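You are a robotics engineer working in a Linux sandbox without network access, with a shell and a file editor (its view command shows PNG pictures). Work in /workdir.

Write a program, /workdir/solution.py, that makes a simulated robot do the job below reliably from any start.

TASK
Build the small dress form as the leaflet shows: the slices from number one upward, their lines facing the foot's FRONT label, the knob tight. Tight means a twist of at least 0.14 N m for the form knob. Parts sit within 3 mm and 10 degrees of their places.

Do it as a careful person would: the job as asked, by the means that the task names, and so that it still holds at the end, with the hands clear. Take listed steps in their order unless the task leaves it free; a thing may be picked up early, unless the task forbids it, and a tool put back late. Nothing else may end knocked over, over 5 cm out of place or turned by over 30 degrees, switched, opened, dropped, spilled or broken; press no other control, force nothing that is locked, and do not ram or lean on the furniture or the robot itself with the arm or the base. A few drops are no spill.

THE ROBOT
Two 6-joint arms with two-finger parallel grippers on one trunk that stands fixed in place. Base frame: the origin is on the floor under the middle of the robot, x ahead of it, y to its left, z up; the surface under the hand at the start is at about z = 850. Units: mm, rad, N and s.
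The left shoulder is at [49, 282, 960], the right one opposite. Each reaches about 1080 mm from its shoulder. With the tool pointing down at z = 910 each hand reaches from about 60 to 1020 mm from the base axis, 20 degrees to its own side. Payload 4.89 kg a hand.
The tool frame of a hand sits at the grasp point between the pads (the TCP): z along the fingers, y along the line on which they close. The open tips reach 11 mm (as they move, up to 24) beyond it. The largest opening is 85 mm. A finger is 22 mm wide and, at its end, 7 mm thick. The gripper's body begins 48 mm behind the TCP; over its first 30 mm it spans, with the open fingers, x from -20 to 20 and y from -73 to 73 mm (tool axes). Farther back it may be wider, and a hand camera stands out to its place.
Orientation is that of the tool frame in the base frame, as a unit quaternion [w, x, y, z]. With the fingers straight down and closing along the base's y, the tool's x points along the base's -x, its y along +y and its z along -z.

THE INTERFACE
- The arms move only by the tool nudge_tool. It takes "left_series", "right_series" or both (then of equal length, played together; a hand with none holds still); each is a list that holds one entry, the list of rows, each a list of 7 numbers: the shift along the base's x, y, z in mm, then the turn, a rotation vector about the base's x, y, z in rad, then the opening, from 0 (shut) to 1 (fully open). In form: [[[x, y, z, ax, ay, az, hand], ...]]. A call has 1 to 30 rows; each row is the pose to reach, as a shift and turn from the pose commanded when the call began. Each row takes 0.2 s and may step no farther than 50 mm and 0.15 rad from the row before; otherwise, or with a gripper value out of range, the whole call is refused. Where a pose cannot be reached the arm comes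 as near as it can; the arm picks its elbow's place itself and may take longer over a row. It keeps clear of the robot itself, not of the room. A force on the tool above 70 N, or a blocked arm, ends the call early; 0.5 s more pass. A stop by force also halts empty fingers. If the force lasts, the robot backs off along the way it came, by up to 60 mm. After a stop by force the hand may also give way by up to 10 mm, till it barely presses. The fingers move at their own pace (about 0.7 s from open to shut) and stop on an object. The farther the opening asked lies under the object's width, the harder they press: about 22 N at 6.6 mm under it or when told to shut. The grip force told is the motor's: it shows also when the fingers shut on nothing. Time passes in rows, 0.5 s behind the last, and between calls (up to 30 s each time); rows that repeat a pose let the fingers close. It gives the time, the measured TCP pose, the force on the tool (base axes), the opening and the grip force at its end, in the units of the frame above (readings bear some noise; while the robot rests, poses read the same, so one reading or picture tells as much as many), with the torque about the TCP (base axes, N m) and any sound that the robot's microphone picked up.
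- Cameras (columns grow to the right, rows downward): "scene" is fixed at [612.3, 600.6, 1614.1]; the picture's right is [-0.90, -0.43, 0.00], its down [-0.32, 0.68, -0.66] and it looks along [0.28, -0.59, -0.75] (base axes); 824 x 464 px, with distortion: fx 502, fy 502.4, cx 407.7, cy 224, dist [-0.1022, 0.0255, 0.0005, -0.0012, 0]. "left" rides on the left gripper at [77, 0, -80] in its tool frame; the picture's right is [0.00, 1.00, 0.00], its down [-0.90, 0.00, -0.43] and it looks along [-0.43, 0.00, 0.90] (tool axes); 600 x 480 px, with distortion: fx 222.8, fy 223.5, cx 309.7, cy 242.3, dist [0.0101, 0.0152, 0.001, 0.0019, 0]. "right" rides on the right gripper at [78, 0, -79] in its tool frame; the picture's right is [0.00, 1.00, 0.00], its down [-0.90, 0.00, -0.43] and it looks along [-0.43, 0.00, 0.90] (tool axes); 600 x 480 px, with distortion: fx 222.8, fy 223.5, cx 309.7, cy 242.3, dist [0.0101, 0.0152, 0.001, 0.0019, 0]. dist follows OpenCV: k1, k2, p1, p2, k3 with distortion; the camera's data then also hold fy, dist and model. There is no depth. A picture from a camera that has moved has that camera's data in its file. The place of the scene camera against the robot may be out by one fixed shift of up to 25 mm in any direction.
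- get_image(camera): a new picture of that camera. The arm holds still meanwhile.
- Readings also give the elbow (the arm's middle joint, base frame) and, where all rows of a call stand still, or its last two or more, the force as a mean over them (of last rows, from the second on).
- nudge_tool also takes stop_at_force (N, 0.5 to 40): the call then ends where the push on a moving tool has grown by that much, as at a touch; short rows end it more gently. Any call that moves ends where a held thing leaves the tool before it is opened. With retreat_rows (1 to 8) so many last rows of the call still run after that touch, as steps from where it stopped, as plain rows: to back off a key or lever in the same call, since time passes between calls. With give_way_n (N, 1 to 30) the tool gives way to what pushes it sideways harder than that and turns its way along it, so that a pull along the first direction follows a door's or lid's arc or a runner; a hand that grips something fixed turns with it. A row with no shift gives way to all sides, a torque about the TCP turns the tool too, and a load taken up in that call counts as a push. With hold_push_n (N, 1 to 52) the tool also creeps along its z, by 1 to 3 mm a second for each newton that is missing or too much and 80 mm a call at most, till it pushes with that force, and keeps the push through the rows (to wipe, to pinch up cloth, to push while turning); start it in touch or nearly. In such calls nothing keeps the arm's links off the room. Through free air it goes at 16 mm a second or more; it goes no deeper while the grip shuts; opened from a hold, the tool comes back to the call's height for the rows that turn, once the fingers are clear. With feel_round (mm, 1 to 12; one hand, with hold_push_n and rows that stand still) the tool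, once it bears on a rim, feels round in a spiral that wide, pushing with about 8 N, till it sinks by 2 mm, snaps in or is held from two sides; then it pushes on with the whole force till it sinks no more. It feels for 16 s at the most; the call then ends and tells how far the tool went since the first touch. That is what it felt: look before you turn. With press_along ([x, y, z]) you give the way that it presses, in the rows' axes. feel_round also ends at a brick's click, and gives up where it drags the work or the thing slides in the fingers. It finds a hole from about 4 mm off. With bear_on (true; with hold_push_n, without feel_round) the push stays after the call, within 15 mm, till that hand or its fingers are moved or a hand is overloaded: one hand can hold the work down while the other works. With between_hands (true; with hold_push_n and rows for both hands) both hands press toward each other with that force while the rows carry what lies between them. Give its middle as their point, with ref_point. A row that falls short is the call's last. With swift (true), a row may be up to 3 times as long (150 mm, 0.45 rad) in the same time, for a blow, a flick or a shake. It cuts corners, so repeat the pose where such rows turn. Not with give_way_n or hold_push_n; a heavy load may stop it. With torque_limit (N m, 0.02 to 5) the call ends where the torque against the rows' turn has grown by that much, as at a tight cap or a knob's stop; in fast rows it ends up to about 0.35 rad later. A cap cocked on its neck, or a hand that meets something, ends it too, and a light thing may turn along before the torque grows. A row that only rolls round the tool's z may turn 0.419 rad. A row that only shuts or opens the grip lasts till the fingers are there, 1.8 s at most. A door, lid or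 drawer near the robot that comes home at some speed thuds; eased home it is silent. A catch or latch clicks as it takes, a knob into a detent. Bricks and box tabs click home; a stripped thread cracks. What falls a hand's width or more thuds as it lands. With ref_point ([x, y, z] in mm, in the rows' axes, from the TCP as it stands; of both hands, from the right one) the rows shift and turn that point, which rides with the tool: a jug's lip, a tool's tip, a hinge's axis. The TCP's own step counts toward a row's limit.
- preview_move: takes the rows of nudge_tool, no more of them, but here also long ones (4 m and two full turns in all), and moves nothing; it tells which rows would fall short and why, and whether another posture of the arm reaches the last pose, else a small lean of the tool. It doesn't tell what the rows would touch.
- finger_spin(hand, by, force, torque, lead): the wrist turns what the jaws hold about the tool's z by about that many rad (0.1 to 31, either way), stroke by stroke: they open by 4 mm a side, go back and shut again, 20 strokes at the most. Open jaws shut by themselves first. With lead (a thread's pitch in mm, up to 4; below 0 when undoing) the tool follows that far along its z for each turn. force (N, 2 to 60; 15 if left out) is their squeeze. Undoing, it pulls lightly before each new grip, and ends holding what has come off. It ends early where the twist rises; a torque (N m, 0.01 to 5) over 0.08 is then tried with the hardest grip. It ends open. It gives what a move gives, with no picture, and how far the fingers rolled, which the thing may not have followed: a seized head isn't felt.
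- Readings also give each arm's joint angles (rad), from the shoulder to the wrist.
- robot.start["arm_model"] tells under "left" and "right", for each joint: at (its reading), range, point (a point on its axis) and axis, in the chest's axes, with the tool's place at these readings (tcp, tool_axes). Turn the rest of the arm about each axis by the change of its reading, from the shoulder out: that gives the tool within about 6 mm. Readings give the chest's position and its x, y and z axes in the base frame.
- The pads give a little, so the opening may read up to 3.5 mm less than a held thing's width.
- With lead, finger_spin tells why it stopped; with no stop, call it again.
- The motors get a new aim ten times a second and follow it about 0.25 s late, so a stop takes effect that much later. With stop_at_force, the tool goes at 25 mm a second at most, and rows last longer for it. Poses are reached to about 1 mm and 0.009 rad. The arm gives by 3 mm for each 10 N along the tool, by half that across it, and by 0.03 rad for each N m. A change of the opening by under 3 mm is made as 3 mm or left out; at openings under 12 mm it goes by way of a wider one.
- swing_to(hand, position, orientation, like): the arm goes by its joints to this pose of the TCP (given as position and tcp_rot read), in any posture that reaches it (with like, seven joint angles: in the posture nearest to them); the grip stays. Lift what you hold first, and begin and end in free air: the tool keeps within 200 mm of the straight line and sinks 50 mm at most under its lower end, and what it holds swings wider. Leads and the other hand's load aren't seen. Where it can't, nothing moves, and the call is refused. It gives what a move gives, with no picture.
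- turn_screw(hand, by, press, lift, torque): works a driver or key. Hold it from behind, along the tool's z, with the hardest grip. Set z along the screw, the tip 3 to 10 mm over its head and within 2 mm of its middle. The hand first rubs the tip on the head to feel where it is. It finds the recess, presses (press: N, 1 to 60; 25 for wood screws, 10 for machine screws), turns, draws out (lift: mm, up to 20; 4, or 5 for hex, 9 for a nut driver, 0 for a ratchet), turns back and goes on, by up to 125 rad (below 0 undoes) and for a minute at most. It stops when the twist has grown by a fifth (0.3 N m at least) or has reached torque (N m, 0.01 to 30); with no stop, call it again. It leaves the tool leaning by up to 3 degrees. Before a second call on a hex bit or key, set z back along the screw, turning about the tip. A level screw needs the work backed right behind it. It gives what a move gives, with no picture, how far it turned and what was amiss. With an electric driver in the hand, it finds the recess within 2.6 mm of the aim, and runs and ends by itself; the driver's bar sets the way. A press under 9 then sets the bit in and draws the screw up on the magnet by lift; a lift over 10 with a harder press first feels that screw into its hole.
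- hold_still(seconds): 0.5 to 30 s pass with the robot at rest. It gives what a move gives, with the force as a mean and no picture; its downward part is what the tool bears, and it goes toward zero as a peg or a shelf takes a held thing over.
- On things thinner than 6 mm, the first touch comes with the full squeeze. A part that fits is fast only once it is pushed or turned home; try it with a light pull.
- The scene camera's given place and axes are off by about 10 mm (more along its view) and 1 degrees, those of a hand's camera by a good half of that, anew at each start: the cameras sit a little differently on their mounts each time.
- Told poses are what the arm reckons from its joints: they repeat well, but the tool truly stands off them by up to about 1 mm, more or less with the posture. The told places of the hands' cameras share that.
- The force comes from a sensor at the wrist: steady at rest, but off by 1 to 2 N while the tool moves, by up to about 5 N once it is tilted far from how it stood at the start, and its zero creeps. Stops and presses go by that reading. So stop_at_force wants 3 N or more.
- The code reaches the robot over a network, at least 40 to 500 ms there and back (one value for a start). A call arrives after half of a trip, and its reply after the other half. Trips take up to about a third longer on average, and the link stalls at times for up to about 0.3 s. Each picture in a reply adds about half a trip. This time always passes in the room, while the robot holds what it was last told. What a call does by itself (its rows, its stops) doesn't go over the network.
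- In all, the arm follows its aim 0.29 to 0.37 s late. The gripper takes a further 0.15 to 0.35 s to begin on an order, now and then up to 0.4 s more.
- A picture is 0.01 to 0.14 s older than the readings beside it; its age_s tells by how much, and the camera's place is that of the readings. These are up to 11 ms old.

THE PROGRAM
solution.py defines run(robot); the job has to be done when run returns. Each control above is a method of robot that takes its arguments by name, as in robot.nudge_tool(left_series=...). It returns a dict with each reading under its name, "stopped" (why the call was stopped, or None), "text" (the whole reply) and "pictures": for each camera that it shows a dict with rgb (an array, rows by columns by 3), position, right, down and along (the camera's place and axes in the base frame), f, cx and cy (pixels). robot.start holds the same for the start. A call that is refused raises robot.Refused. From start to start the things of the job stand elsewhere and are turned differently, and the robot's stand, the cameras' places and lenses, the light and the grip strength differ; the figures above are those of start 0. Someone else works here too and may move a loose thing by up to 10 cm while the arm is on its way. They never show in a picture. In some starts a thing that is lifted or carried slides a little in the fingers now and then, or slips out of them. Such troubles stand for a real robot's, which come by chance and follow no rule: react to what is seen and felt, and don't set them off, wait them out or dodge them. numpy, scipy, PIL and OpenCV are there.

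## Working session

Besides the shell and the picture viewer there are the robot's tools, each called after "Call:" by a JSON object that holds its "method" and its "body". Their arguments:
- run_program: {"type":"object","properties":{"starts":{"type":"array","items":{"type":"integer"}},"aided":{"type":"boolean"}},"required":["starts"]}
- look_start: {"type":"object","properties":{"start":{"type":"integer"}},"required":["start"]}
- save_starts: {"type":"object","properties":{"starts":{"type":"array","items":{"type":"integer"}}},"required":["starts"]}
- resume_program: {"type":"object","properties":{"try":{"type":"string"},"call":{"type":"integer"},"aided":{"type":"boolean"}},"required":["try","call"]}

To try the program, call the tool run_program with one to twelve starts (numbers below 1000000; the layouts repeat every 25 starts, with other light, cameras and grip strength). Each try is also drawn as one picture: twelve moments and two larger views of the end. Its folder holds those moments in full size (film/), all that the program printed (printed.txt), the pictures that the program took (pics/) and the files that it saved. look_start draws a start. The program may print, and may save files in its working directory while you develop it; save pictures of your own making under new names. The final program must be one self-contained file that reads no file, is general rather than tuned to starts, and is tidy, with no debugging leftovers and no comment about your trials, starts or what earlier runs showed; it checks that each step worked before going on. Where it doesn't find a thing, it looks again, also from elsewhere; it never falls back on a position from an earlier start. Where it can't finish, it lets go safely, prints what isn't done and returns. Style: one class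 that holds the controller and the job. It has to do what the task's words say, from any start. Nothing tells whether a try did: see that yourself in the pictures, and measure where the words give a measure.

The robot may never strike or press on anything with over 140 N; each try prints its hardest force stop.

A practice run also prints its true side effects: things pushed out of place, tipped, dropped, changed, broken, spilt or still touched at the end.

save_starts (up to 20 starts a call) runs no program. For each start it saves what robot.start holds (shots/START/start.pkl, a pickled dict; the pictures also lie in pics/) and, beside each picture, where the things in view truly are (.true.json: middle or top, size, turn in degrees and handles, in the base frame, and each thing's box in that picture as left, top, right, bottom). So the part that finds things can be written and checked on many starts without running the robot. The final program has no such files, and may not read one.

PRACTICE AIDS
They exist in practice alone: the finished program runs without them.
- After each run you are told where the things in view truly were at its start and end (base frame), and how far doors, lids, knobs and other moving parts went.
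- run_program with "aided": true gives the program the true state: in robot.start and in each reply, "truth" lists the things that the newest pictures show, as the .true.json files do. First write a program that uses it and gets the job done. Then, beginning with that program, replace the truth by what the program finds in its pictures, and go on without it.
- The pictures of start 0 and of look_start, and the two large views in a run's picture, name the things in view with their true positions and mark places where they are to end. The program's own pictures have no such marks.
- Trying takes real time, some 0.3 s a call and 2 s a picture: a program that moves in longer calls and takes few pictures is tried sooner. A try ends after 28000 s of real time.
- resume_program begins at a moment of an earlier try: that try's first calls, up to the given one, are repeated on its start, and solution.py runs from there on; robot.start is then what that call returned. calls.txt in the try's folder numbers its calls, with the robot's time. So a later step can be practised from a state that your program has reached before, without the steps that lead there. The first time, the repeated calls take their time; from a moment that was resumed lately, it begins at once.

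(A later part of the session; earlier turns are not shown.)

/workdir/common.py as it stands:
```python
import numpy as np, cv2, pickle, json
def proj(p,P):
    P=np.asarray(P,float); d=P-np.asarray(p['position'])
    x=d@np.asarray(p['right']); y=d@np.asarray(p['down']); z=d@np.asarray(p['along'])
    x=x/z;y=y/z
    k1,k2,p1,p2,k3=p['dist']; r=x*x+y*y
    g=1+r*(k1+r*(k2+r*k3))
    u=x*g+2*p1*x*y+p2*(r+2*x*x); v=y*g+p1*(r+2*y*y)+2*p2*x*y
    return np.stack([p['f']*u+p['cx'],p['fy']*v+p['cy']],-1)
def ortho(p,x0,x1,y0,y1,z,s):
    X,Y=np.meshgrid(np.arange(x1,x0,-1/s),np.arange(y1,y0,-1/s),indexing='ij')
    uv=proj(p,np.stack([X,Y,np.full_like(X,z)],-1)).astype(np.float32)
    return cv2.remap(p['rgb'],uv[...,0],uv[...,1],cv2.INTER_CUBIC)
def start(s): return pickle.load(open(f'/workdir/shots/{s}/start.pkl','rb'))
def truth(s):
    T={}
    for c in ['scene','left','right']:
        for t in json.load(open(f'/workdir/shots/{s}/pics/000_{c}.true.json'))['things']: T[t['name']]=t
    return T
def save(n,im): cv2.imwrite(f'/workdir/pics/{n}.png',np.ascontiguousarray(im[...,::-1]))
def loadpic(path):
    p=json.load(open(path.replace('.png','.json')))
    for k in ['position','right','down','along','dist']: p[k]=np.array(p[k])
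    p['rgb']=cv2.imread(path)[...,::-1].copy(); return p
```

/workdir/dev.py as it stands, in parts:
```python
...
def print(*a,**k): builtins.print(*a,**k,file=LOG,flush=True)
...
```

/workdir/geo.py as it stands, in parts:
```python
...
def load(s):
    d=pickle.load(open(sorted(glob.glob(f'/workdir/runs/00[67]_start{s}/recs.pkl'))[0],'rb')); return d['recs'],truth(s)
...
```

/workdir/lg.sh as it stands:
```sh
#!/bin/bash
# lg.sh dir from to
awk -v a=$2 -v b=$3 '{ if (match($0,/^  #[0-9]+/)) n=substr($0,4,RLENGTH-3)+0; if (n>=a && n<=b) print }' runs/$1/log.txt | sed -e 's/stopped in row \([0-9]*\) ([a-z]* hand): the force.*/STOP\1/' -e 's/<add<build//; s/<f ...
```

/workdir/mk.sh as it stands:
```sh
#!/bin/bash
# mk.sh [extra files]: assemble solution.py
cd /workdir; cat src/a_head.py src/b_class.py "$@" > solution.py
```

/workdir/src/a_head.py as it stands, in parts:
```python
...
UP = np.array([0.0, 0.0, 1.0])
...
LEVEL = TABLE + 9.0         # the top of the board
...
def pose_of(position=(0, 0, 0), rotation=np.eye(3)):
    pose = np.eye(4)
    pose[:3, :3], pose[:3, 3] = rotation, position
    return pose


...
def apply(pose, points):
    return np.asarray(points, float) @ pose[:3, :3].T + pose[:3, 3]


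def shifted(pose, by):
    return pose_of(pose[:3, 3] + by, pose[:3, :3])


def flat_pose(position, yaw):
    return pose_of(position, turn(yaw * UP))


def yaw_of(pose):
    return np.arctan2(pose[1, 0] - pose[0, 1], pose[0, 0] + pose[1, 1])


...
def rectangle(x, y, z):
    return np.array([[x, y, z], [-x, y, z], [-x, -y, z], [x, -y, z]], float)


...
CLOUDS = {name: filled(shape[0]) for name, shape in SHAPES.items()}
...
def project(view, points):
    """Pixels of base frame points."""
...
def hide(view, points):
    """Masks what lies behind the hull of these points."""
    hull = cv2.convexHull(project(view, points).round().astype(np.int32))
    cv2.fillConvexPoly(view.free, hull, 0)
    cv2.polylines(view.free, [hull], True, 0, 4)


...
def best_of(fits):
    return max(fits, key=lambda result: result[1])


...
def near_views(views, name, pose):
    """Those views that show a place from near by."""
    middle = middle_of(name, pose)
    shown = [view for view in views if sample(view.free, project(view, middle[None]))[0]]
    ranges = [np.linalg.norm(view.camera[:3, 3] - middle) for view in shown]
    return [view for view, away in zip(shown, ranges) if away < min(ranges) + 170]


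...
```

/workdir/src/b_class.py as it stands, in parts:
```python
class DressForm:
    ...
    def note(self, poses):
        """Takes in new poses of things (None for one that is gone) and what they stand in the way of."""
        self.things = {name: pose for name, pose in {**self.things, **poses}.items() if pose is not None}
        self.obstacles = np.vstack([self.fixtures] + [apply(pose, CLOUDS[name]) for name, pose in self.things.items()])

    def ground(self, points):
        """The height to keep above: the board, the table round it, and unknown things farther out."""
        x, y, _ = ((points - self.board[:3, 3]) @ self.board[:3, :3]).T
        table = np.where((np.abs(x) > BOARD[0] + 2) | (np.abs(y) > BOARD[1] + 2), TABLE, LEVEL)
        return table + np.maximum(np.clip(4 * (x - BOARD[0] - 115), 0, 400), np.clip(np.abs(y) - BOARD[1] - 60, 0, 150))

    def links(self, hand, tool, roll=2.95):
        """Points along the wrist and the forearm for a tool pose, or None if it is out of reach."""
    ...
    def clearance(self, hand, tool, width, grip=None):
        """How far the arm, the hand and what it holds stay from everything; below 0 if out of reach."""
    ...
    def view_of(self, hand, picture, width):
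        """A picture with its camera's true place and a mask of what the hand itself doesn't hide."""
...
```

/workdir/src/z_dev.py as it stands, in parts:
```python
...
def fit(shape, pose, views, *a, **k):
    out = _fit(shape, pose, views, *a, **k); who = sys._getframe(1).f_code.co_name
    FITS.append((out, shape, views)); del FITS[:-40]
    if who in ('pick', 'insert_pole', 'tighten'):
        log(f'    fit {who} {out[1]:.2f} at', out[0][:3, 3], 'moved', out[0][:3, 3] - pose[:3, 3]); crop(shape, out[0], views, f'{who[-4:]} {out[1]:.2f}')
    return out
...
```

```bash
cd /workdir && cat off.py; sed -n 1,30p runs/026_start104/log.txt | cut -c1-150 | grep -v '#'; sed -n 125,142p runs/026_start104/log.txt | cut -c1-220; ls runs/026_start104/pics | tail -50 | head -20; ls runs/026_start104
```

```text
"""offline harness"""
import sys,glob,pickle,time,importlib
import numpy as np,cv2
np.set_printoptions(suppress=True,precision=2,linewidth=200)
from common import truth,start,save,loadpic
import solution as S
from solution import *
NAMES={'form stem':'stem','hem plate':'hem plate','form neck':'neck','brass neck cap':'neck cap','form knob':'knob','dress form foot':'foot','form pole':'pole'}
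for i,c in enumerate('black purple blue teal green yellow orange red pink beige grey cream white'.split()): NAMES[c+' cork slice']=f'slice {i+1}'
def tr(s): return {NAMES[n]:t for n,t in truth(s%25).items() if n in NAMES}
class Fake:
    Refused=Exception
    def __init__(s,st): s.start=st
def recs(s): return pickle.load(open(sorted(glob.glob(f'/workdir/runs/00[67]_start{s}/recs.pkl'))[0],'rb'))['recs']
STARTS=[0,1,4,6,11,12,14,16,19,23,24]
  #89 214s open_to<let_go<thread l [802.5 -20.4 921.1] F [ 2.5 -0.3 -1.2] T [-0.16, 0.2, -0.26] w 43.2 
  #90 216s rise<let_go<thread l [802.2 -20.4 925.3] F [ 2.6  0.6 -1.8] T [-0.33, 0.17, -0.29] w 43.2 
  #91 217s let_go<thread<add l [788.9  27.1 959.4] F [ 2.4  0.3 -1.5] T [-0.23, 0.19, -0.28] w 43.2 
  #92 pic left
    like stem 0.71 [805.  -29.4 913. ]
    like foot 0.49 [804.8 -29.9 893. ]
== add hem plate #92 real 383s
  plan hem plate left lean 55 open 66.0 final
  #93 222s go<travel<pick l [ 626.4  297.8 1088.7] F [ 1.4 -0.2 -1.7] T [-0.09, 0.24, -0.21] w 66.5 
  #94 227s go<travel<pick l [ 583.   158.1 1095.7] F [0.5 1.1 1.4] T [-0.13, -0.07, 0.07] w 66.5 
  #95 232s go<travel<pick l [659.7  91.  937.1] F [-0.8 -1.  -0.8] T [0.08, -0.07, 0.13] w 66.5 
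  #96 pic left
    fit pick 0.98 at [669.2  92.3 869. ] moved [0.2 0.3 0. ]
  #97 234s pick<fetch<add l [660.6  91.4 907.6] F [-0.5 -0.7 -0.9] T [0.07, -0.13, 0.14] w 66.5 
  #98 235s pick<fetch<add l [660.7  91.5 890.9] F [-0.9 -0.7  0.4] T [0.09, -0.14, 0.24] w 66.5 stopped in row 2 (left hand): the force on the tool changed by as much as was asked; the commanded pose now lies on the row'
!! TROUBLE the fingers met something beside the hem plate #98
== recover hem plate #98 real 398s
  #99 239s rise<free_hands<recover l [660.5  91.4 945.9] F [-0.8 -1.1 -1.4] T [0.12, -0.19, 0.17] w 66.5 
267_right.json
267_right.png
270_right.json
270_right.png
272_right.json
272_right.png
274_right.json
274_right.png
276_right.json
276_right.png
280_left.json
280_left.png
286_right.json
286_right.png
291_left.json
291_left.png
293_left.json
293_left.png
295_left.json
295_left.png
calls.txt
film
film.png
fits.png
log.txt
pics
printed.txt
solution.py
state_142.pkl
state_147.pkl
state_190.pkl
state_195.pkl
state_238.pkl
state_243.pkl
state_40.pkl
state_59.pkl
state_92.pkl
state_98.pkl
```

```bash
cd /workdir && ls runs/026_start104/pics/*.png | head -40 | xargs -n1 basename | tr '\n' ' '; grep -n "pic" runs/026_start104/log.txt | head -40 | awk '{print $2,$4}' | tr '\n' ' '; sed -n 60,125p runs/026_start104/log.txt | grep -v '#' | cut -c1-100 | head -40
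```

```text
000_left.png 000_right.png 000_scene.png 004_left.png 008_right.png 012_left.png 014_left.png 017_left.png 019_left.png 022_left.png 024_left.png 027_left.png 029_left.png 033_right.png 036_right.png 038_right.png 041_right.png 043_right.png 046_right.png 048_right.png 051_right.png 054_right.png 065_right.png 066_left.png 080_left.png 088_left.png 095_left.png 102_left.png 104_left.png 114_left.png 119_left.png 128_right.png 133_left.png 135_left.png 137_left.png 139_left.png 141_left.png 144_left.png 146_left.png 148_left.png #3 left #6 right #9 left #11 left #13 left #15 left #17 left #19 left #21 left #23 left #26 right #28 right #30 right #32 right #34 right #36 right #38 right #40 right #41 go<travel<pick #42 right fit 0.73 #43 pick<fetch<add #44 pick<fetch<add #45 open_to<pick<fetch #46 rise<pick<fetch #51 right #52 left #60 go<travel<pick #61 go<travel<pick #62 go<travel<pick #63 left fit 0.91 #64 pick<fetch<add #65 pick<fetch<add #66 open_to<pick<fetch #67 rise<pick<fetch #69 left #74 go<travel<pick #75 left fit 0.89    neck cap [949.4 104.7 855. ] yaw 113 tilt 0 
   pole [678.4 -35.8 874. ] yaw -1 tilt 90 
   knob [ 840.9 -211.9  871.5] yaw -0 tilt 0
  plan pole right lean 30 open 28.00000000000003 final
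    fit pick 0.73 at [678.6  96.4 874.2] moved [0.1 0.2 0. ]
    load 0.85 [804.4 -31.5 909.8] moved [-0.8 -0.4  0. ] turn [ 0.4 -0.3  1.3]
    fit insert_pole 0.68 at [805.  -31.1 893. ] moved [ 0.3 -0.3 -0. ]
  plan stem left lean 0 open 42.742619142794574 stage [698. 170. 879.]
    fit pick 0.91 at [893.1 132.6 879. ] moved [-0.3  0.2 -0. ]
    load 0.9 [698.1 171.3 933.8] moved [-0.3 -0.1 -0.1] turn [-0.  -0.   0.2]
  plan stem left lean 55 open 42.74261914279458 final
    fit pick 0.89 at [698.3 171.3 879. ] moved [0.3 1.3 0. ]
    load 0.89 [ 732.1   37.7 1158.9] moved [ 1.  -1.5  0.5] turn [-0.  -0.1 -0. ]
    load 0.83 [ 778.7   65.4 1158.9] moved [-0.  0.  0.] turn [-0.1 -0.   0. ]
    top 0.89 [ 805.1  -30.3 1125. ] off [0.1 0.8]
```

```bash
cd /workdir && cat > t24.py <<'E'
from off import *
run='runs/026_start104'
st=pickle.load(open(run+'/state_98.pkl','rb')); d=object.__new__(DressForm); vars(d).update(st); d.note({})
ims=[]
for f in ('104_left','114_left','119_left','133_left','135_left','139_left'):
    v=d.view_of('left',loadpic(f'{run}/pics/{f}.png'),66)
    c=project(v,(670,70,865)); z=3; M=np.array([[z,0,300-z*c[0]],[0,z,240-z*c[1]]])
    im=cv2.warpAffine(v.image,M,(600,480),flags=cv2.INTER_CUBIC).clip(0,255).astype(np.uint8)
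    F=d.fixtures[d.fixtures[:,2]>859.5]
    for p in project(v,F): cv2.circle(im,tuple((M@[*p,1]).round().astype(int)),1,(0,255,0),-1)
    cv2.putText(im,f,(5,20),0,.6,(255,0,0),2)
    ims.append(im)
print(F.min(0),F.max(0), F[F[:,1]>0].min(0),F[F[:,1]>0].max(0))
save('a',np.vstack([np.hstack(ims[:3]),np.hstack(ims[3:])]))
E
./mk.sh; OMP_NUM_THREADS=1 python3 t24.py
```

```text
[ 658.41 -118.83  863.36] [698.66  47.22 870.61] [658.61  37.17 863.61] [698.66  47.22 870.61]
```

View /workdir/pics/a.png

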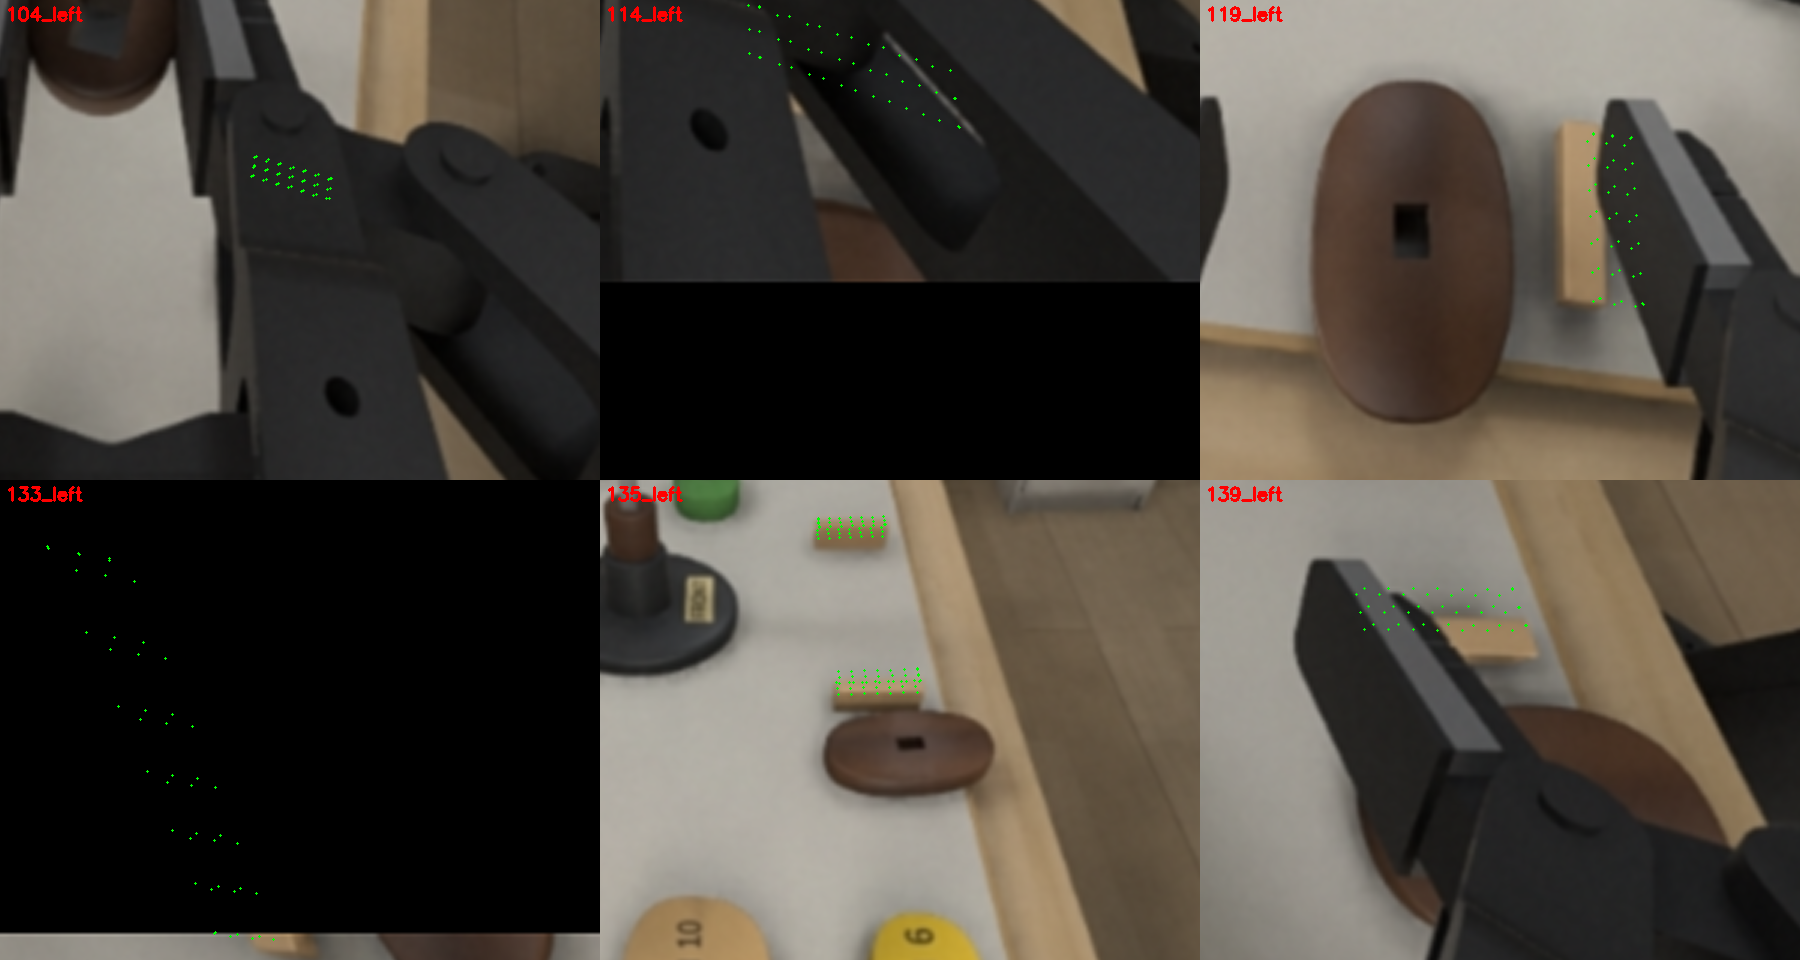

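```bash
cd /workdir && cat > t25.py <<'E'
from off import *
from multiprocessing import Pool
cv2.setNumThreads(1)
REST=([np.vstack([rectangle(5,20,0),rectangle(5,20,-11)])],[rectangle(5,20,0)])
def one(run):
    f=sorted(glob.glob(run+'/state_*.pkl'),key=lambda x:int(x.split('_')[-1][:-4]))[0]
    st=pickle.load(open(f,'rb')); d=object.__new__(DressForm); vars(d).update(st); d.note({})
    F=[x for x in sorted(glob.glob(run+'/pics/*.png')) if '/000_' not in x][:18]
    V=[d.view_of('left' if 'left' in x else 'right',loadpic(x),85) for x in F]
    P=d.things['pole']; out=[run[-3:]]; t=time.time()
    for v in V: hide(v,apply(P,CLOUDS['pole']))
    for z in (54,210):
        yaw=np.arctan2(P[1,2],P[0,2])
        mid=flat_pose((*apply(P,z*UP)[:2],LEVEL+11),yaw)
        vs=near_views(V,'hem plate',mid)
        res=[fit(REST,mid@pose_of((s,0,0)),vs,(3,3,0.1,0.001,0.001,0.02),(3,2,1.5)) for s in range(-18,19,6)]
        p,s=best_of(res)
        out.append(f'{(np.linalg.inv(mid)@p)[:3,3]} {s:.2f} foot {(np.linalg.inv(d.things["foot"])@p)[:2,3]} yaw {np.degrees(yaw_of(np.linalg.inv(mid)@p)):.1f}')
    return ' '.join(out)+f' {time.time()-t:.1f}s'
for r in Pool(2).imap(one,sorted(glob.glob('runs/026_start*'))): print(r)
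E
OMP_NUM_THREADS=1 python3 t25.py
```

```text
101 [-18.   0.   0.] 0.00 foot [ -92.43 -124.53] yaw 0.0 [-18.   0.   0.] 0.00 foot [  63.55 -127.2 ] yaw 0.0 0.0s
102 [-18.   0.   0.] 0.00 foot [ -91.3 -125.3] yaw 0.0 [-18.   0.   0.] 0.00 foot [  64.7  -126.74] yaw 0.0 0.0s
104 [-18.   0.   0.] 0.00 foot [ -91.22 -125.91] yaw -0.0 [-18.  -0.   0.] 0.00 foot [  64.78 -126.47] yaw -0.0 0.0s
106 [-18.   0.   0.] 0.00 foot [ -91.29 -125.46] yaw 0.0 [-18.   0.   0.] 0.00 foot [  64.7  -126.46] yaw 0.0 0.0s
108 [-18.   0.   0.] 0.00 foot [ -93.37 -123.5 ] yaw 0.0 [-18.   0.   0.] 0.00 foot [  62.58 -127.23] yaw 0.0 0.0s
111 [-18.   0.   0.] 0.00 foot [ -91.35 -125.63] yaw 0.0 [-18.  -0.   0.] 0.00 foot [  64.64 -126.54] yaw 0.0 0.0s
112 [-18.   0.   0.] 0.00 foot [ -89.51 -126.46] yaw -0.0 [-18.   0.   0.] 0.00 foot [  66.49 -125.25] yaw -0.0 0.0s
114 [-18.  -0.   0.] 0.00 foot [ -95.26 -124.21] yaw 0.0 [-18.  -0.   0.] 0.00 foot [  60.71 -127.21] yaw 0.0 0.0s
119 [-18.   0.   0.] 0.00 foot [ -91.23 -125.1 ] yaw 0.0 [-18.   0.   0.] 0.00 foot [  64.76 -126.48] yaw 0.0 0.0s
121 [-18.   0.   0.] 0.00 foot [ -90.92 -125.03] yaw 0.0 [-18.   0.   0.] 0.00 foot [  65.07 -126.59] yaw 0.0 0.0s
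122 [-18.   0.   0.] 0.00 foot [ -97.42 -123.48] yaw 0.0 [-18.   0.   0.] 0.00 foot [  58.51 -127.84] yaw 0.0 0.0s
124 [-18.   0.   0.] 0.00 foot [ -90.54 -125.89] yaw -0.0 [-18.   0.   0.] 0.00 foot [  65.45 -126.27] yaw -0.0 0.0s
```

```bash
cd /workdir && sed -i 's/vs=near_views(V,.hem plate.,mid)/vs=sorted(V,key=lambda v:distance(v.camera,mid))[:8]/' t25.py && OMP_NUM_THREADS=1 python3 t25.py
```

```text
101 [-7.92  1.5   0.02] 0.69 foot [ -82.32 -123.2 ] yaw 0.5 [-4.02  1.35  0.01] 0.77 foot [  77.55 -126.09] yaw -0.2 0.1s
102 [-7.71  1.22  0.02] 0.72 foot [ -80.99 -124.18] yaw 0.1 [-4.04  1.43 -0.  ] 0.74 foot [  78.67 -125.43] yaw -0.1 0.1s
104 [-7.79  2.   -0.  ] 0.84 foot [ -81.   -123.94] yaw 0.1 [-3.25  1.97 -0.01] 0.82 foot [  79.54 -124.56] yaw 0.0 0.1s
106 [-7.24  1.93  0.04] 0.77 foot [ -80.52 -123.6 ] yaw 0.0 [-3.8   1.67  0.04] 0.79 foot [  78.92 -124.87] yaw -0.4 0.1s
108 [-7.72  1.69 -0.01] 0.77 foot [ -83.06 -122.06] yaw 0.0 [-3.68  1.44 -0.  ] 0.80 foot [  76.93 -126.14] yaw -0.1 0.1s
111 [-6.9   1.89  0.04] 0.74 foot [ -80.24 -123.8 ] yaw -0.2 [-3.73  1.81  0.06] 0.81 foot [  78.92 -124.82] yaw -0.2 0.1s
112 [-7.55  1.7   0.05] 0.75 foot [ -79.07 -124.68] yaw -0.4 [-3.77  1.35 -0.03] 0.78 foot [  80.71 -123.78] yaw 0.1 0.1s
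114 [-4.89 -0.17  0.03] 0.72 foot [ -82.15 -124.63] yaw 0.1 [-1.09  1.05  0.03] 0.75 foot [  77.63 -126.49] yaw -0.2 0.1s
119 [-7.5   1.44  0.03] 0.73 foot [ -80.71 -123.75] yaw 0.5 [-4.28  0.91  0.02] 0.69 foot [  78.49 -125.69] yaw -0.1 0.1s
121 [-7.7  -0.28  0.03] 0.56 foot [ -80.63 -125.41] yaw 0.4 [-4.92  1.22  0.03] 0.70 foot [  78.16 -125.5 ] yaw -0.1 0.1s
122 [-3.63  1.58  0.06] 0.73 foot [ -83.02 -122.3 ] yaw 0.4 [-0.19  1.53  0.02] 0.80 foot [  76.36 -126.8 ] yaw 0.0 0.1s
124 [-7.25 -0.77  0.03] 0.59 foot [ -79.8  -126.68] yaw 0.1 [-4.42  0.92  0.04] 0.77 foot [  79.04 -125.38] yaw -0.4 0.1s
```

```bash
cd /workdir && ./lg.sh 026_start101 462 530 | grep -v 'look_from\|like' | head -60; echo; ./lg.sh 026_start108 503 570 | grep -v 'look_from\|like' | head -40
```

```text
 #462 967s rise<let_go<thread r [ 855.9 -91.2 1106.2] F [-2.1 -2.5 -0.2] w 50.7 
 #463 968s let_go<thread<add r [ 857.5 -140.1 1140.2] F [-2.7 -2.6 0.4] w 50.7 
== add neck #464 real 1531s
 plan neck right lean 55 open 44.53876520462406 final
 #465 971s go<pick r [ 961.4 -218. 1139.9] F [-1.5 -2.5 -0.1] w 44.7 
 #466 974s go<pick r [ 961.8 -218.3 938.1] F [-1.5 -2. -0.2] w 44.7 
 fit pick 0.89 at [ 962.7 -211.2 869.6] moved [-0.6 0.1 0. ]
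 #468 975s pick r [ 961.2 -217.8 907.7] F [-1.1 -1.9 -0. ] w 44.7 
 #469 977s pick r [ 961.1 -217.9 882.9] F [-1.4 -2. -0. ] w 44.7 
 #470 979s open_to<pick<fetch r [ 961.2 -218. 883. ] F [-1.4 -2.1 0. ] w 0.0 
 #471 981s open_to<pick<fetch r [ 961.2 -218. 883. ] F [-1.4 -2.1 -0. ] w 44.7 
!! TROUBLE the fingers missed the neck #471
== recover neck #471 real 1544s
 #472 984s rise<free_hands<recover r [ 961.1 -218.2 938.3] F [-0.7 -1.9 -0.4] w 44.7 
 stock 
 foot [854.6 -81. 881. ] yaw -89 tilt 0 
 neck cap [924.4 85.8 862.2] yaw 61 tilt 0 
 neck [1041.3 -237.9 858.1] yaw 64 tilt 0 
 knob [ 917.4 -262.4 871.5] yaw -2 tilt 0
== add neck #515 real 1629s
 plan neck right lean -25 open 44.538765204624056 stage [ 744.6 -241.4 875.3]
 #516 1075s go<pick r [1035.9 -238.4 936. ] F [ 0.4 -1. 0.2] w 44.7 
 fit pick 0.63 at [1041.1 -238.1 866.3] moved [-0.2 -0.2 0. ]
 #518 1076s pick r [1035.2 -238.9 906.4] F [ 0.3 -0.9 -0.3] w 44.7 
 #519 1078s pick r [1035. -238.9 880.8] F [-0.4 -0.8 0.7] w 44.7 
 #520 1080s open_to<pick<fetch r [1035. -239. 880.9] F [-0.5 -0.8 1. ] w 28.8 
 #521 1082s rise<pick<fetch r [1035.3 -239. 935.5] F [ 0.1 -1.2 -0.4] w 28.8 
 #522 1087s go<set_down r [ 781.3 -301.5 1092.5] F [ 0.4 -0.2 -0.1] w 28.8 
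 #523 1089s go<set_down r [ 751.1 -238.3 944.7] F [0.2 0. 0. ] w 28.8 
 load 0.75 [ 745.2 -241.9 930.4] moved [ 0.1 0.1 -0.3] turn [ 0.1 -0.1 -0. ]
 #525 1091s set_down r [ 750.4 -238.9 902.6] F [-0.2 -0.1 0.6] w 28.8 
 #526 1094s set_down r [ 750.3 -238.8 890.4] F [-2.2 -1.1 4.3] w 28.8 STOP10
 #527 1095s open_to<set_down<fetch r [ 750.3 -238.8 890.4] F [-0.6 -0.5 0.6] w 44.4 
 #528 1097s rise<set_down<fetch r [ 750.3 -238.9 945.2] F [0.1 0. 0.1] w 44.4 
 plan neck right lean 55 open 44.53876520462407 final
 #529 1101s go<pick r [ 742.8 -251.9 941.5] F [-1.4 -2.7 -0. ] w 44.4 
 fit pick 0.81 at [ 744.4 -241.7 875.3] moved [-0.2 -0.4 -0. ]

 #503 1032s let_go<thread<add r [ 840.4 -188.2 1156.3] F [-0.3 1.6 -0.1] w 44.8 
== add neck cap #504 real 1645s
 plan neck cap left lean 60 open 49.2 final
 #505 1037s go<pick r [ 449.7 -401.2 1149.8] F [-0.2 0.7 -0.6] w 44.8 
 #506 1043s go<pick l [979.1 80.4 928. ] F [ 3.7 -4. 2.9] w 48.8 
 fit pick 0.89 at [990.4 83. 860. ] moved [-0.2 -0.7 -0. ]
 #508 1044s pick l [979.7 78.9 898.5] F [ 3.4 -3.3 2.6] w 48.8 
 #509 1046s pick l [979.8 78.5 879.6] F [ 3. -3.4 2.9] w 48.8 the left forearm leant on something, up to 22 N
 #510 1048s open_to<pick<fetch l [980.2 79.1 880.9] F [ 3.3 -3.3 2.4] w 0.0 the left forearm leant on something, up to 31 N
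 #511 1050s open_to<pick<fetch l [980.4 79.5 881.3] F [ 3.2 -3.4 2.5] w 49.6 the left forearm leant on something, up to 30 N
!! TROUBLE the fingers missed the neck cap #511
== recover neck cap #511 real 1672s
 #512 1054s rise<free_hands<recover l [979.6 78.7 928.9] F [ 3.3 -3.5 2.1] w 49.6 the left forearm leant on something, up to 29 N
 stock 
 foot [ 853.6 -129.7 881. ] yaw -89 tilt 0 
 neck cap [986. 94. 855.] yaw 21 tilt 0 
 knob [ 907.2 -299.7 871.5] yaw 5 tilt 0
== add neck cap #555 real 1750s
 plan neck cap left lean 55 open 49.12891625152164 final
 #556 1148s go<pick r [ 449.5 -400.3 1149.7] F [-0.7 0.4 -0. ] w 84.8 
 #557 1153s go<pick l [976.9 88.1 929.6] F [ 3.9 -2.9 3.4] w 49.2 
 fit pick 0.86 at [986.1 93.6 860. ] moved [ 0.1 -0.4 0. ]
 #559 1155s pick l [978.1 88.3 899.6] F [ 3.2 -2.3 3.1] w 49.2 
 #560 1157s pick l [977.8 88.1 874.7] F [ 3.6 -2.9 3.6] w 49.2 
 #561 1159s open_to<pick<fetch l [977.8 88.1 874.8] F [ 3.6 -2.7 3.7] w 33.6 
 #562 1160s rise<pick<fetch l [978. 88.1 929.3] F [ 3.1 -2.5 2.3] w 33.6 
 #563 1169s go<sight_top l [ 591.4 276.6 1048.6] F [1.9 0.8 1.4] w 33.6 
 #564 1175s go<sight_top l [ 739. 210.7 1129.6] F [-0.3 0.2 -2.7] w 33.6 
 #565 1178s go<sight_top l [ 772. -54.8 1164. ] F [ 1.1 -3. -1.7] w 33.6 
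 load 0.92 [ 779. -61.6 1149.9] moved [-0.3 -0.8 1.1] turn [-0. -0. 0.6]
 #567 1180s go<sight_top l [ 823. -22.9 1163.9] F [-0.9 -2.4 -3.4] w 33.6 
 load 0.87 [ 825.2 -32.4 1149.6] moved [-0. -0. -0.] turn [-0. 0. 0.2]
 top 0.73 [ 854. -129.2 1125. ] off [0.4 0.5]
 #569 1182s thread<add<attempt l [ 844.5 -90.9 1162.4] F [-0.4 -2.4 -3. ] w 33.6 
 #570 1184s thread<add<attempt l [ 851.4 -118.1 1162.5] F [-1. -1.9 -3.5] w 33.6 
```

```bash
cd /workdir && grep -c "leant" runs/*/log.txt | grep -v ':0'; grep -h "leant" runs/*/log.txt | cut -c1-220 | head; grep -n "leant" runs/026_start108/calls.txt | head -3; sed -n 508,511p runs/026_start108/calls.txt | cut -c1-400; cat runs/026_start108/printed.txt; grep -h -o ' w [0-9.]* [a-z].*' runs/026*/log.txt | sed 's/ w [0-9.]* //; s/[0-9.-]\+/N/g' | cut -c1-110 | sort | uniq -c | sort -rn | head -30
```

```text
runs/026_start108/log.txt:4
  #509 1046s pick<fetch<add l [979.8  78.5 879.6] F [ 3.  -3.4  2.9] T [0.15, 0.56, 0.58] w 48.8 the left forearm leant on something, up to 22 N
  #510 1048s open_to<pick<fetch l [980.2  79.1 880.9] F [ 3.3 -3.3  2.4] T [0.16, 0.5, 0.56] w 0.0 the left forearm leant on something, up to 31 N
  #511 1050s open_to<pick<fetch l [980.4  79.5 881.3] F [ 3.2 -3.4  2.5] T [0.15, 0.46, 0.52] w 49.6 the left forearm leant on something, up to 30 N
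  #512 1054s rise<free_hands<recover l [979.6  78.7 928.9] F [ 3.3 -3.5  2.1] T [0.22, 0.45, 0.61] w 49.6 the left forearm leant on something, up to 29 N
508 1044.3 s nudge_tool
509 1046.4 s nudge_tool
510 1048.4 s nudge_tool
511 1050.5 s nudge_tool
the fingers missed the neck cap
the dress form is built
calls 686 real 4328 built 19
    141 stopped in row N (right hand): the force on the tool changed by as much as was asked; the commanded pose now l
    137 stopped in row N (left hand): the force on the tool changed by as much as was asked; the commanded pose now li
     23 stopped in row N (right hand): the torque grew by the amount asked; the commanded pose is now the measured one
      5 right hand out of reach, approached as far as the arm can: row N (row N: joint N at its end (N is at the shoul
      4 the left forearm leant on something, up to N N
      4 stopped in row N (right hand): the held thing left the tool; the commanded pose is now the measured one
      1 stopped in row N (left hand): the held thing left the tool; the commanded pose is now the measured one
      1 heard: thud | stopped in row N (right hand): the held thing left the tool; the commanded pose is now the measu
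      1 heard: thud
```

```bash
cd /workdir && cat > t26.py <<'E'
from off import *
run='runs/026_start108'
st=pickle.load(open(run+'/state_511.pkl','rb')); d=object.__new__(DressForm); vars(d).update(st); d.note({})
T=d.aim['left']; print(T, np.degrees(np.arctan2(T[1,2],T[0,2])))
T=shifted(T,(875-T[2,3])*UP)
L=d.links('left',T); print(L); print(d.ground(L), d.board[:3,3])
print(cdist(L,d.obstacles).min(1), d.clearance('left',T,49))
print(start(8)['arm_model']['left'])
E
OMP_NUM_THREADS=1 python3 t26.py; ls runs/026_start108/film; grep -n "out of reach" runs/026*/log.txt | cut -c1-260
```

```text
[[  0.46   0.38   0.8  979.79]
 [  0.19  -0.93   0.33  78.63]
 [  0.87   0.    -0.5  873.54]
 [  0.     0.     0.     1.  ]] 22.17089303512571
[[ 825.76   15.86  970.91]
 [ 769.61   -7.02 1005.88]
 [ 727.77   21.61  917.4 ]
 [ 773.05  140.26  917.4 ]
 [ 687.84  172.78  958.38]
 [ 602.62  205.31  999.36]
 [ 797.68    4.42  988.4 ]
 [ 748.69    7.29  961.64]
 [ 750.41   80.93  917.4 ]
 [ 730.45  156.52  937.89]
 [ 645.23  189.05  978.87]]
[859. 859. 859. 859. 850. 850. 859. 859. 859. 859. 850.] [ 819.9 -129.2  859. ]
[106.84 112.55  67.51  98.37  99.58 167.44 108.08 108.31  81.26  86.97 129.38] 3.3953918288164004
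{'at': [0.12409, -0.04573, 0.0, 1.56521, 1.51948, 1.57115, 0.12374], 'range': [[-2.96706, 2.96706], [-1.65806, 1.95477], [0.0, 0.0], [0.03491, 2.86234], [-1.15192, 4.76475], [-2.96706, 2.96706], [-3.05433, 3.05433]], 'point': [[60.0, 420.0, 0.0], [42.9, 283.1, 0.0], [42.9, 283.1, 0.0], [39.9, 415.5, 424.6], [428.4, 367.0, 444.6], [412.6, 241.0, 444.6], [511.8, 228.6, 344.6]], 'axis': [[0.0, 0.0, -1.0], [0.1238, 0.9923, 0.0], [0.0, 0.0, 0.0], [0.1238, 0.9923, 0.0], [-0.1238, -0.9923, 0.0], [0.9923, -0.1238, -0.0002], [0.0001, -0.0003, 1.0]], 'slides': [False, False, False, False, False, False, False], 'tcp': [511.8, 228.7, 202.6], 'tool_axes': [[-1.0, 0.0003, 0.0001], [0.0003, 1.0, 0.0003], [-0.0001, 0.0003, -1.0]]}
00_0s.png
01_43s.png
02_118s.png
03_169s.png
04_249s.png
05_357s.png
06_555s.png
07_765s.png
08_995s.png
09_1169s.png
10_1370s.png
11_1587s.png
runs/026_start106/log.txt:757:  #559 1275s screw_down<screw_down<tighten r [ 791.3   60.2 1148. ] F [ 2.3  1.5 -0.6] T [0.05, 0.37, 0.09] w 26.7 right hand out of reach, approached as far as the arm can: row 16 (row 16: joint 6 at its end (1 is at the shoulder
runs/026_start106/log.txt:760:  #562 1286s screw_down<screw_down<tighten r [ 792.2   60.9 1146.8] F [ 2.8  1.8 -0.2] T [0.16, 0.4, 0.13] w 26.4 right hand out of reach, approached as far as the arm can: row 16 (row 16: joint 6 at its end (1 is at the shoulder)
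runs/026_start106/log.txt:763:  #565 1291s screw_down<tighten<add r [ 792.8   59.4 1147.3] F [2.2 2.1 1.3] T [0.07, 0.42, 0.07] w 26.7 right hand out of reach, approached as far as the arm can: row 2 (row 2: joint 6 at its end (1 is at the shoulder); short by 
runs/026_start106/log.txt:764:  #566 1292s screw_down<tighten<add r [ 792.8   58.9 1147.3] F [2.5 2.3 2.6] T [0.13, 0.41, 0.08] w 26.7 right hand out of reach, approached as far as the arm can: row 1 (row 1: joint 6 at its end (1 is at the shoulder); short by 
runs/026_start124/log.txt:698:  #524 1277s tighten<add<attempt r [ 778.8   44.3 1178.5] F [-1.8  0.3  0.1] T [-0.01, -0.16, 0.08] w 41.6 right hand out of reach, approached as far as the arm can: row 2 (row 2: joint 3 at its end (1 is at the shoulder); short b
```

View /workdir/runs/026_start108/film/04_249s.png

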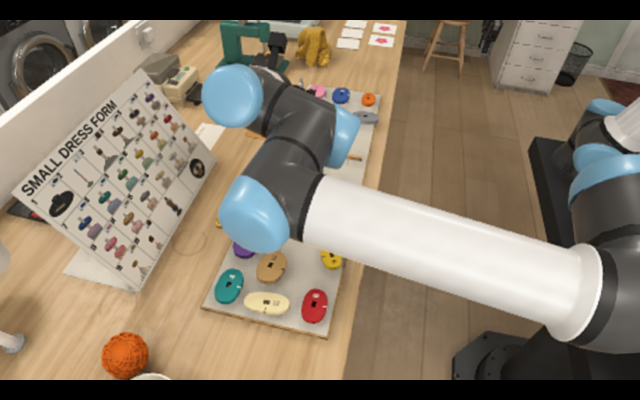

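```bash
cd /workdir && ./lg.sh 026_start124 515 530; ./lg.sh 026_start114 60 136 | grep -v 'look_from\|like' | tail -62 | cut -c1-130
```

```text
 #515 1262s open_to<screw_down<screw_down r [ 796.5 21. 1149.6] F [-1.4 0.6 -0.3] w 41.6 
 #516 1264s open_to<screw_down<tighten r [ 796.5 21. 1149.7] F [-1.5 0.5 -0.4] w 26.4 
 #517 1266s screw_down<tighten<add r [ 796.9 22.1 1149.8] F [-1.5 -0.3 0. ] w 26.8 
 #518 1268s screw_down<tighten<add r [ 797.4 23.3 1149.7] F [-1.1 -0.3 0.2] w 26.8 
 #519 1270s screw_down<tighten<add r [ 797.3 24. 1149.5] F [-1.5 -0.1 0.5] w 26.8 
 #520 1272s screw_down<tighten<add r [ 798.4 25.3 1149.7] F [-1.6 -0.3 0.2] w 26.8 
 #521 1274s screw_down<tighten<add r [ 799.6 25.9 1149.6] F [-2.3 -0.5 0.2] w 26.8 
 #522 1275s open_to<screw_down<tighten r [ 799.5 25.9 1149.5] F [-2.1 0.1 -0.3] w 41.6 
 fit tighten 0.89 at [ 804.6 19.2 1147. ] moved [-0.7 -0.9 -0.5]
 #524 1277s tighten<add<attempt r [ 778.8 44.3 1178.5] F [-1.8 0.3 0.1] w 41.6 right hand out of reach, approached as far as the arm can: row 2 (row 2: joint 3 at its end (1 is at the shoulder); short
 #525 1278s rise<tighten<add l [805. 79.3 901.8] F [-0.3 1.2 1.1] w 0.0 
 #526 1279s tighten<add<attempt l [805. 129. 919.8] F [-0.5 1. 1.2] w 0.0 
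 #527 1283s go<attempt<build l [ 450.3 399.4 1153. ] F [-0.6 0.4 0.2] w 0.0 
 #528 1287s go<attempt<build r [ 450.1 -400.8 1150. ] F [-0.4 0. -0.9] w 41.6 
 #83 206s go<sight_top l [ 799.2 64.3 1167.6] F [ 0.6 -0.9 -0.6] w 26.7 
 load 0.67 [ 803.9 56.2 1159.4] moved [0.1 0. 0. ] turn [-0.1 -0. -0. ]
 top 0.79 [ 861.7 -28.3 1124.9] off [6.3 1. ]
 #85 208s thread<add<attempt l [ 842.7 0.8 1166.7] F [ 0.9 -1. -0.6] w 26.7 
 #86 211s thread<add<attempt l [ 856.1 -20.9 1166.8] F [ 0.3 -0.7 -0.8] w 26.7 
 #87 213s rise<thread<add l [ 855.2 -21. 1149.6] F [ 0.6 -1.3 0. ] w 26.7 STOP9
 #88 215s thread<add<attempt l [ 856.8 -20.7 1166.8] F [ 0.3 -1. -1.7] w 26.7 
 #89 216s thread<add<attempt l [ 805.4 64.6 1166.3] F [ 0.1 -1.1 -1.2] w 26.7 
 #90 219s go<sight_top l [ 856.5 79.9 1166.6] F [ 0.3 -0.9 0. ] w 26.7 
 load 0.7 [ 856.6 70.5 1158. ] moved [ 0.1 0. -0. ] turn [-0. -0. 0.1]
 #92 221s go<sight_top l [ 799. 64.1 1166.9] F [ 0.8 -1. -0.8] w 26.7 
 load 0.72 [ 803.8 56.1 1158.9] moved [0.1 0. 0. ] turn [-0. -0. -0.]
 top 0.81 [ 862. -28.8 1124.9] off [6.5 0.5]
 #94 224s thread<add<attempt l [ 843.8 0.1 1166.6] F [ 1. -1. -0.5] w 26.7 
 #95 226s thread<add<attempt l [ 856.7 -21.2 1166.2] F [ 0.2 -0.7 -0.8] w 26.7 
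 #96 228s rise<thread<add l [ 856. -21.4 1149.9] F [ 0.3 -1. 0.6] w 26.7 STOP9
 #97 230s thread<add<attempt l [ 856.9 -22. 1166.6] F [ 0.6 -1. -1.1] w 26.7 
 #98 232s thread<add<attempt l [ 804.9 64.2 1166.8] F [ 0.3 -1.2 -1.4] w 26.7 
 #99 234s go<sight_top l [ 856.2 80. 1166.3] F [ 0.5 -0.8 -0.1] w 26.7 
 load 0.72 [ 856.4 70.6 1158.1] moved [ 0. 0. -0.] turn [-0. 0. 0.]
 #101 236s go<sight_top l [ 799. 63.7 1167.1] F [ 0.5 -0.7 -0.9] w 26.7 
 load 0.76 [ 803.9 55.8 1158.8] moved [0.1 0. 0. ] turn [-0. -0. 0.]
 top 0.78 [ 862. -28.5 1124.9] off [6.6 0.8]
 #103 238s thread<add<attempt l [ 843.3 -0.5 1166.7] F [ 1. -1.2 -0.7] w 26.7 
 #104 241s thread<add<attempt l [ 856.5 -22.6 1166.5] F [ 0.1 -0.7 -0.9] w 26.7 
 #105 243s rise<thread<add l [ 856.1 -22.8 1149.9] F [ 0.4 -0.9 0.6] w 26.7 STOP9
 #106 245s thread<add<attempt l [ 856.1 -22.8 1166.9] F [ 0.4 -1. -1.4] w 26.7 
 #107 246s thread<add<attempt l [ 805. 63.4 1166.7] F [-0.2 -1. -1. ] w 26.7 
 #108 249s go<sight_top l [ 856.6 80. 1166.6] F [ 0.5 -0.7 0. ] w 26.7 
 load 0.71 [ 856.7 70.6 1158.2] moved [-0. 0. -0.] turn [-0. 0. 0.]
 #110 251s go<sight_top l [ 798.2 64. 1166.7] F [ 0.5 -0.9 -0.8] w 26.7 
 load 0.72 [ 803. 56.1 1158.3] moved [ 0. -0. 0.] turn [-0.1 -0. 0. ]
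 top 0.79 [ 861.7 -28.8 1124.9] off [6.3 0.5]
 #112 253s thread<add<attempt l [ 843.3 1.7 1167.2] F [ 0.9 -1.4 -0.6] w 26.7 
 #113 256s thread<add<attempt l [ 856.1 -19.4 1166.8] F [ 0.3 -0.8 -1.1] w 26.7 
 #114 258s rise<thread<add l [ 855.5 -19.9 1149.9] F [ 0.3 -1.5 0.7] w 26.7 STOP9
 #115 260s thread<add<attempt l [ 856.2 -20.2 1166.2] F [ 0.6 -1.3 -0.9] w 26.7 
 #116 261s thread<add<attempt l [ 805.1 66.1 1167.2] F [ 0.2 -0.7 -1.1] w 26.7 
 #117 264s go<sight_top l [ 856.3 79.6 1166.7] F [ 0.5 -0.7 -0.2] w 26.7 
 load 0.74 [ 856.2 70.5 1158.2] moved [-0. 0. -0.] turn [-0. 0. 0.1]
 #119 266s go<sight_top l [ 798.9 64.7 1167. ] F [ 0.6 -0.9 -0.8] w 26.7 
 load 0.73 [ 803.8 56.5 1158.6] moved [ 0. 0. -0.] turn [-0. -0. -0.]
 top 0.78 [ 861.3 -28.6 1124.9] off [5.8 0.7]
 #121 268s thread<add<attempt l [ 844.2 0.5 1166.6] F [ 1.1 -1.2 -0.6] w 26.7 
 #122 271s thread<add<attempt l [ 857.2 -21. 1166.9] F [ 0.6 -0.9 -1.2] w 26.7 
 #123 273s rise<thread<add l [ 856.3 -21.1 1150. ] F [ 0.7 -1.2 0.3] w 26.7 STOP9
 #124 275s thread<add<attempt l [ 857.4 -21.6 1166.8] F [ 0.7 -1. -0.9] w 26.7 
 #125 276s thread<add<attempt l [ 806.5 64.8 1166.3] F [ 0. -0.9 -1.1] w 26.7 
 #126 279s go<sight_top l [ 856.5 80.1 1166.8] F [ 0.4 -0.7 -0. ] w 26.7 
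 load 0.69 [ 856.6 71. 1158.4] moved [-0. 0. -0.] turn [-0. 0. -0.]
 #128 281s go<sight_top l [ 799.6 64.1 1166.8] F [ 0.4 -0.9 -1. ] w 26.7 
 load 0.74 [ 804.2 56.1 1158.4] moved [ 0. -0. 0.] turn [-0.1 -0. 0. ]
 top 0.78 [ 861.4 -28.8 1124.9] off [5.9 0.5]
 #130 283s thread<add<attempt l [ 841.7 -0.2 1166.5] F [ 1.2 -1.4 -0.6] w 26.7 
 #131 286s thread<add<attempt l [ 854.3 -21.7 1166.9] F [ 0.4 -1.1 -0.7] w 26.7 
 #132 288s rise<thread<add l [ 853.8 -21.7 1150. ] F [ 0.8 -1.3 0.1] w 26.7 STOP9
 #133 290s thread<add<attempt l [ 854. -21.8 1166.4] F [ 0.8 -1.1 -1.2] w 26.7 
 #134 292s thread<add<attempt l [ 802.9 64.3 1166.9] F [ 0.1 -1.1 -0.7] w 26.7 
!! TROUBLE the stem would not go over the pole #134
== recover stem #134 real 509s
 #135 294s go<set_down l [736.2 97.4 941.5] F [ 0.2 -1. -0.8] w 26.7 
 load 0.76 [741.1 89.5 933.1] moved [ 0. 0. -0.] turn [-0.1 -0. -0. ]
```

```bash
cd /workdir && ./lg.sh 026_start112 428 535 | grep -v 'look_from\|like' | cut -c1-170 | head -50; grep -n thud runs/026*/log.txt | cut -c1-200
```

```text
== add neck cap #428 real 1563s
 plan neck cap left lean 25 open 49.12891625152163 stage [743.8 38.6 869. ]
 #429 947s go<pick r [ 449.1 -400.1 1149.6] F [-0.7 -0.5 0.2] w 44.5 
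 #430 952s go<pick l [975.5 29.4 931.2] F [-1.4 1.7 0.9] w 49.6 
 fit pick 0.80 at [977.2 26.5 858.5] moved [-0.4 -0.4 -0. ]
 #432 954s pick l [975.3 29.3 901.5] F [-1.1 1.1 0.8] w 49.6 
 #433 956s pick l [975.6 29.3 876.1] F [-0.8 1.4 0.5] w 49.6 
 #434 958s open_to<pick<fetch l [975.5 29.1 876.2] F [-1. 1.3 0.7] w 33.9 
 #435 960s rise<pick<fetch l [975.4 28.9 931.5] F [-1.7 1.1 -0.3] w 33.9 
 #436 964s go<set_down l [ 731.7 52.5 1034.8] F [-0.9 1.1 -1.1] w 33.6 
 #437 970s go<set_down l [ 704.8 8.8 1036. ] F [ 0.8 0.9 -1.6] w 33.6 
 #438 971s go<set_down l [720.3 19.7 998.2] F [-0.1 0.3 -0.8] w 0.0 stopped in row 5 (left hand): the held thing left the tool; the commanded pose is now the measured one
 #439 973s open_to<lose<go l [720.5 19.8 998. ] F [ 0. 0.4 -0.3] w 48.7 
!! TROUBLE the neck cap slipped out of the fingers #439
== recover neck cap #439 real 1596s
 stock 
 foot [854.8 -79.8 881. ] yaw -90 tilt 0 
 neck cap [714.6 7.1 863.1] yaw 131 tilt 27 
 knob [ 891.7 -243.8 871.5] yaw 1 tilt 0
== add neck cap #482 real 1674s
!! TROUBLE the neck cap lies where no hand can take it #482
== recover neck cap #482 real 1675s
 stock 
 foot [854.8 -79.8 881. ] yaw -90 tilt 0 
 neck cap [719.1 11.9 871.5] yaw 141 tilt 34 
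 knob [ 891.7 -244. 871.5] yaw -1 tilt 0
== add neck cap #522 real 1748s
 plan neck cap right lean 55 open 49.2 final
 #523 1154s go<pick r [717.9 14.1 949.1] F [-0.2 0.1 -0.1] w 49.3 
 fit pick 0.95 at [718.4 14.5 875.6] moved [-0.4 -0.2 -0. ]
 #525 1155s pick r [717.6 14. 919.2] F [-0.1 0.3 -0.4] w 49.3 
 #526 1157s pick r [717.9 13.9 893.7] F [ 0. 0.3 -0.1] w 49.3 
 #527 1159s open_to<pick<fetch r [717.9 13.9 893.9] F [-0. 0.3 0.1] w 33.6 
 #528 1161s rise<pick<fetch r [717.5 13.8 949. ] F [-0.3 -0. -1. ] w 33.6 
 #529 1163s go<sight_top r [ 717.6 13.7 1163.8] F [-0.7 -0.1 -0.8] w 33.6 
 #530 1166s go<sight_top r [ 854.6 -191.1 1163.7] F [-0.1 -0.1 -1.3] w 33.6 
 load 0.83 [ 854.9 -180. 1148.2] moved [ 0.2 -0. 0. ] turn [ 0. -0. -0.]
 #532 1168s go<sight_top r [ 775.4 -157.6 1164.4] F [-0.2 -1.2 -0.4] w 33.6 
 load 0.8 [ 783. -150.4 1147.8] moved [-0.2 -0.4 -0.7] turn [ 0. -0.1 0.3]
 top 0.79 [ 854. -80.4 1125. ] off [-0.8 -0.6]
 #534 1170s thread<add<attempt r [ 824.9 -106.9 1164.8] F [ 0.6 -0.5 -0.5] w 33.6 
 #535 1173s thread<add<attempt r [ 845.6 -87.3 1165.1] F [-0.4 -1. -1. ] w 33.6 
runs/026_start102/log.txt:413:  #295 812s open_to<let_go<thread r [ 803.2 -139.9 1129.5] F [ 1.  -4.3  2.5] T [0.0, 0.08, 0.13] w 59.5 heard: thud
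runs/026_start122/log.txt:464:  #332 860s go<travel<sight_top r [ 696.2 -207.1 1190.1] F [ 1.3  0.8 -1.2] T [-0.18, 0.09, -0.17] w 23.1 heard: thud | stopped in row 8 (right hand): the held thing left
```

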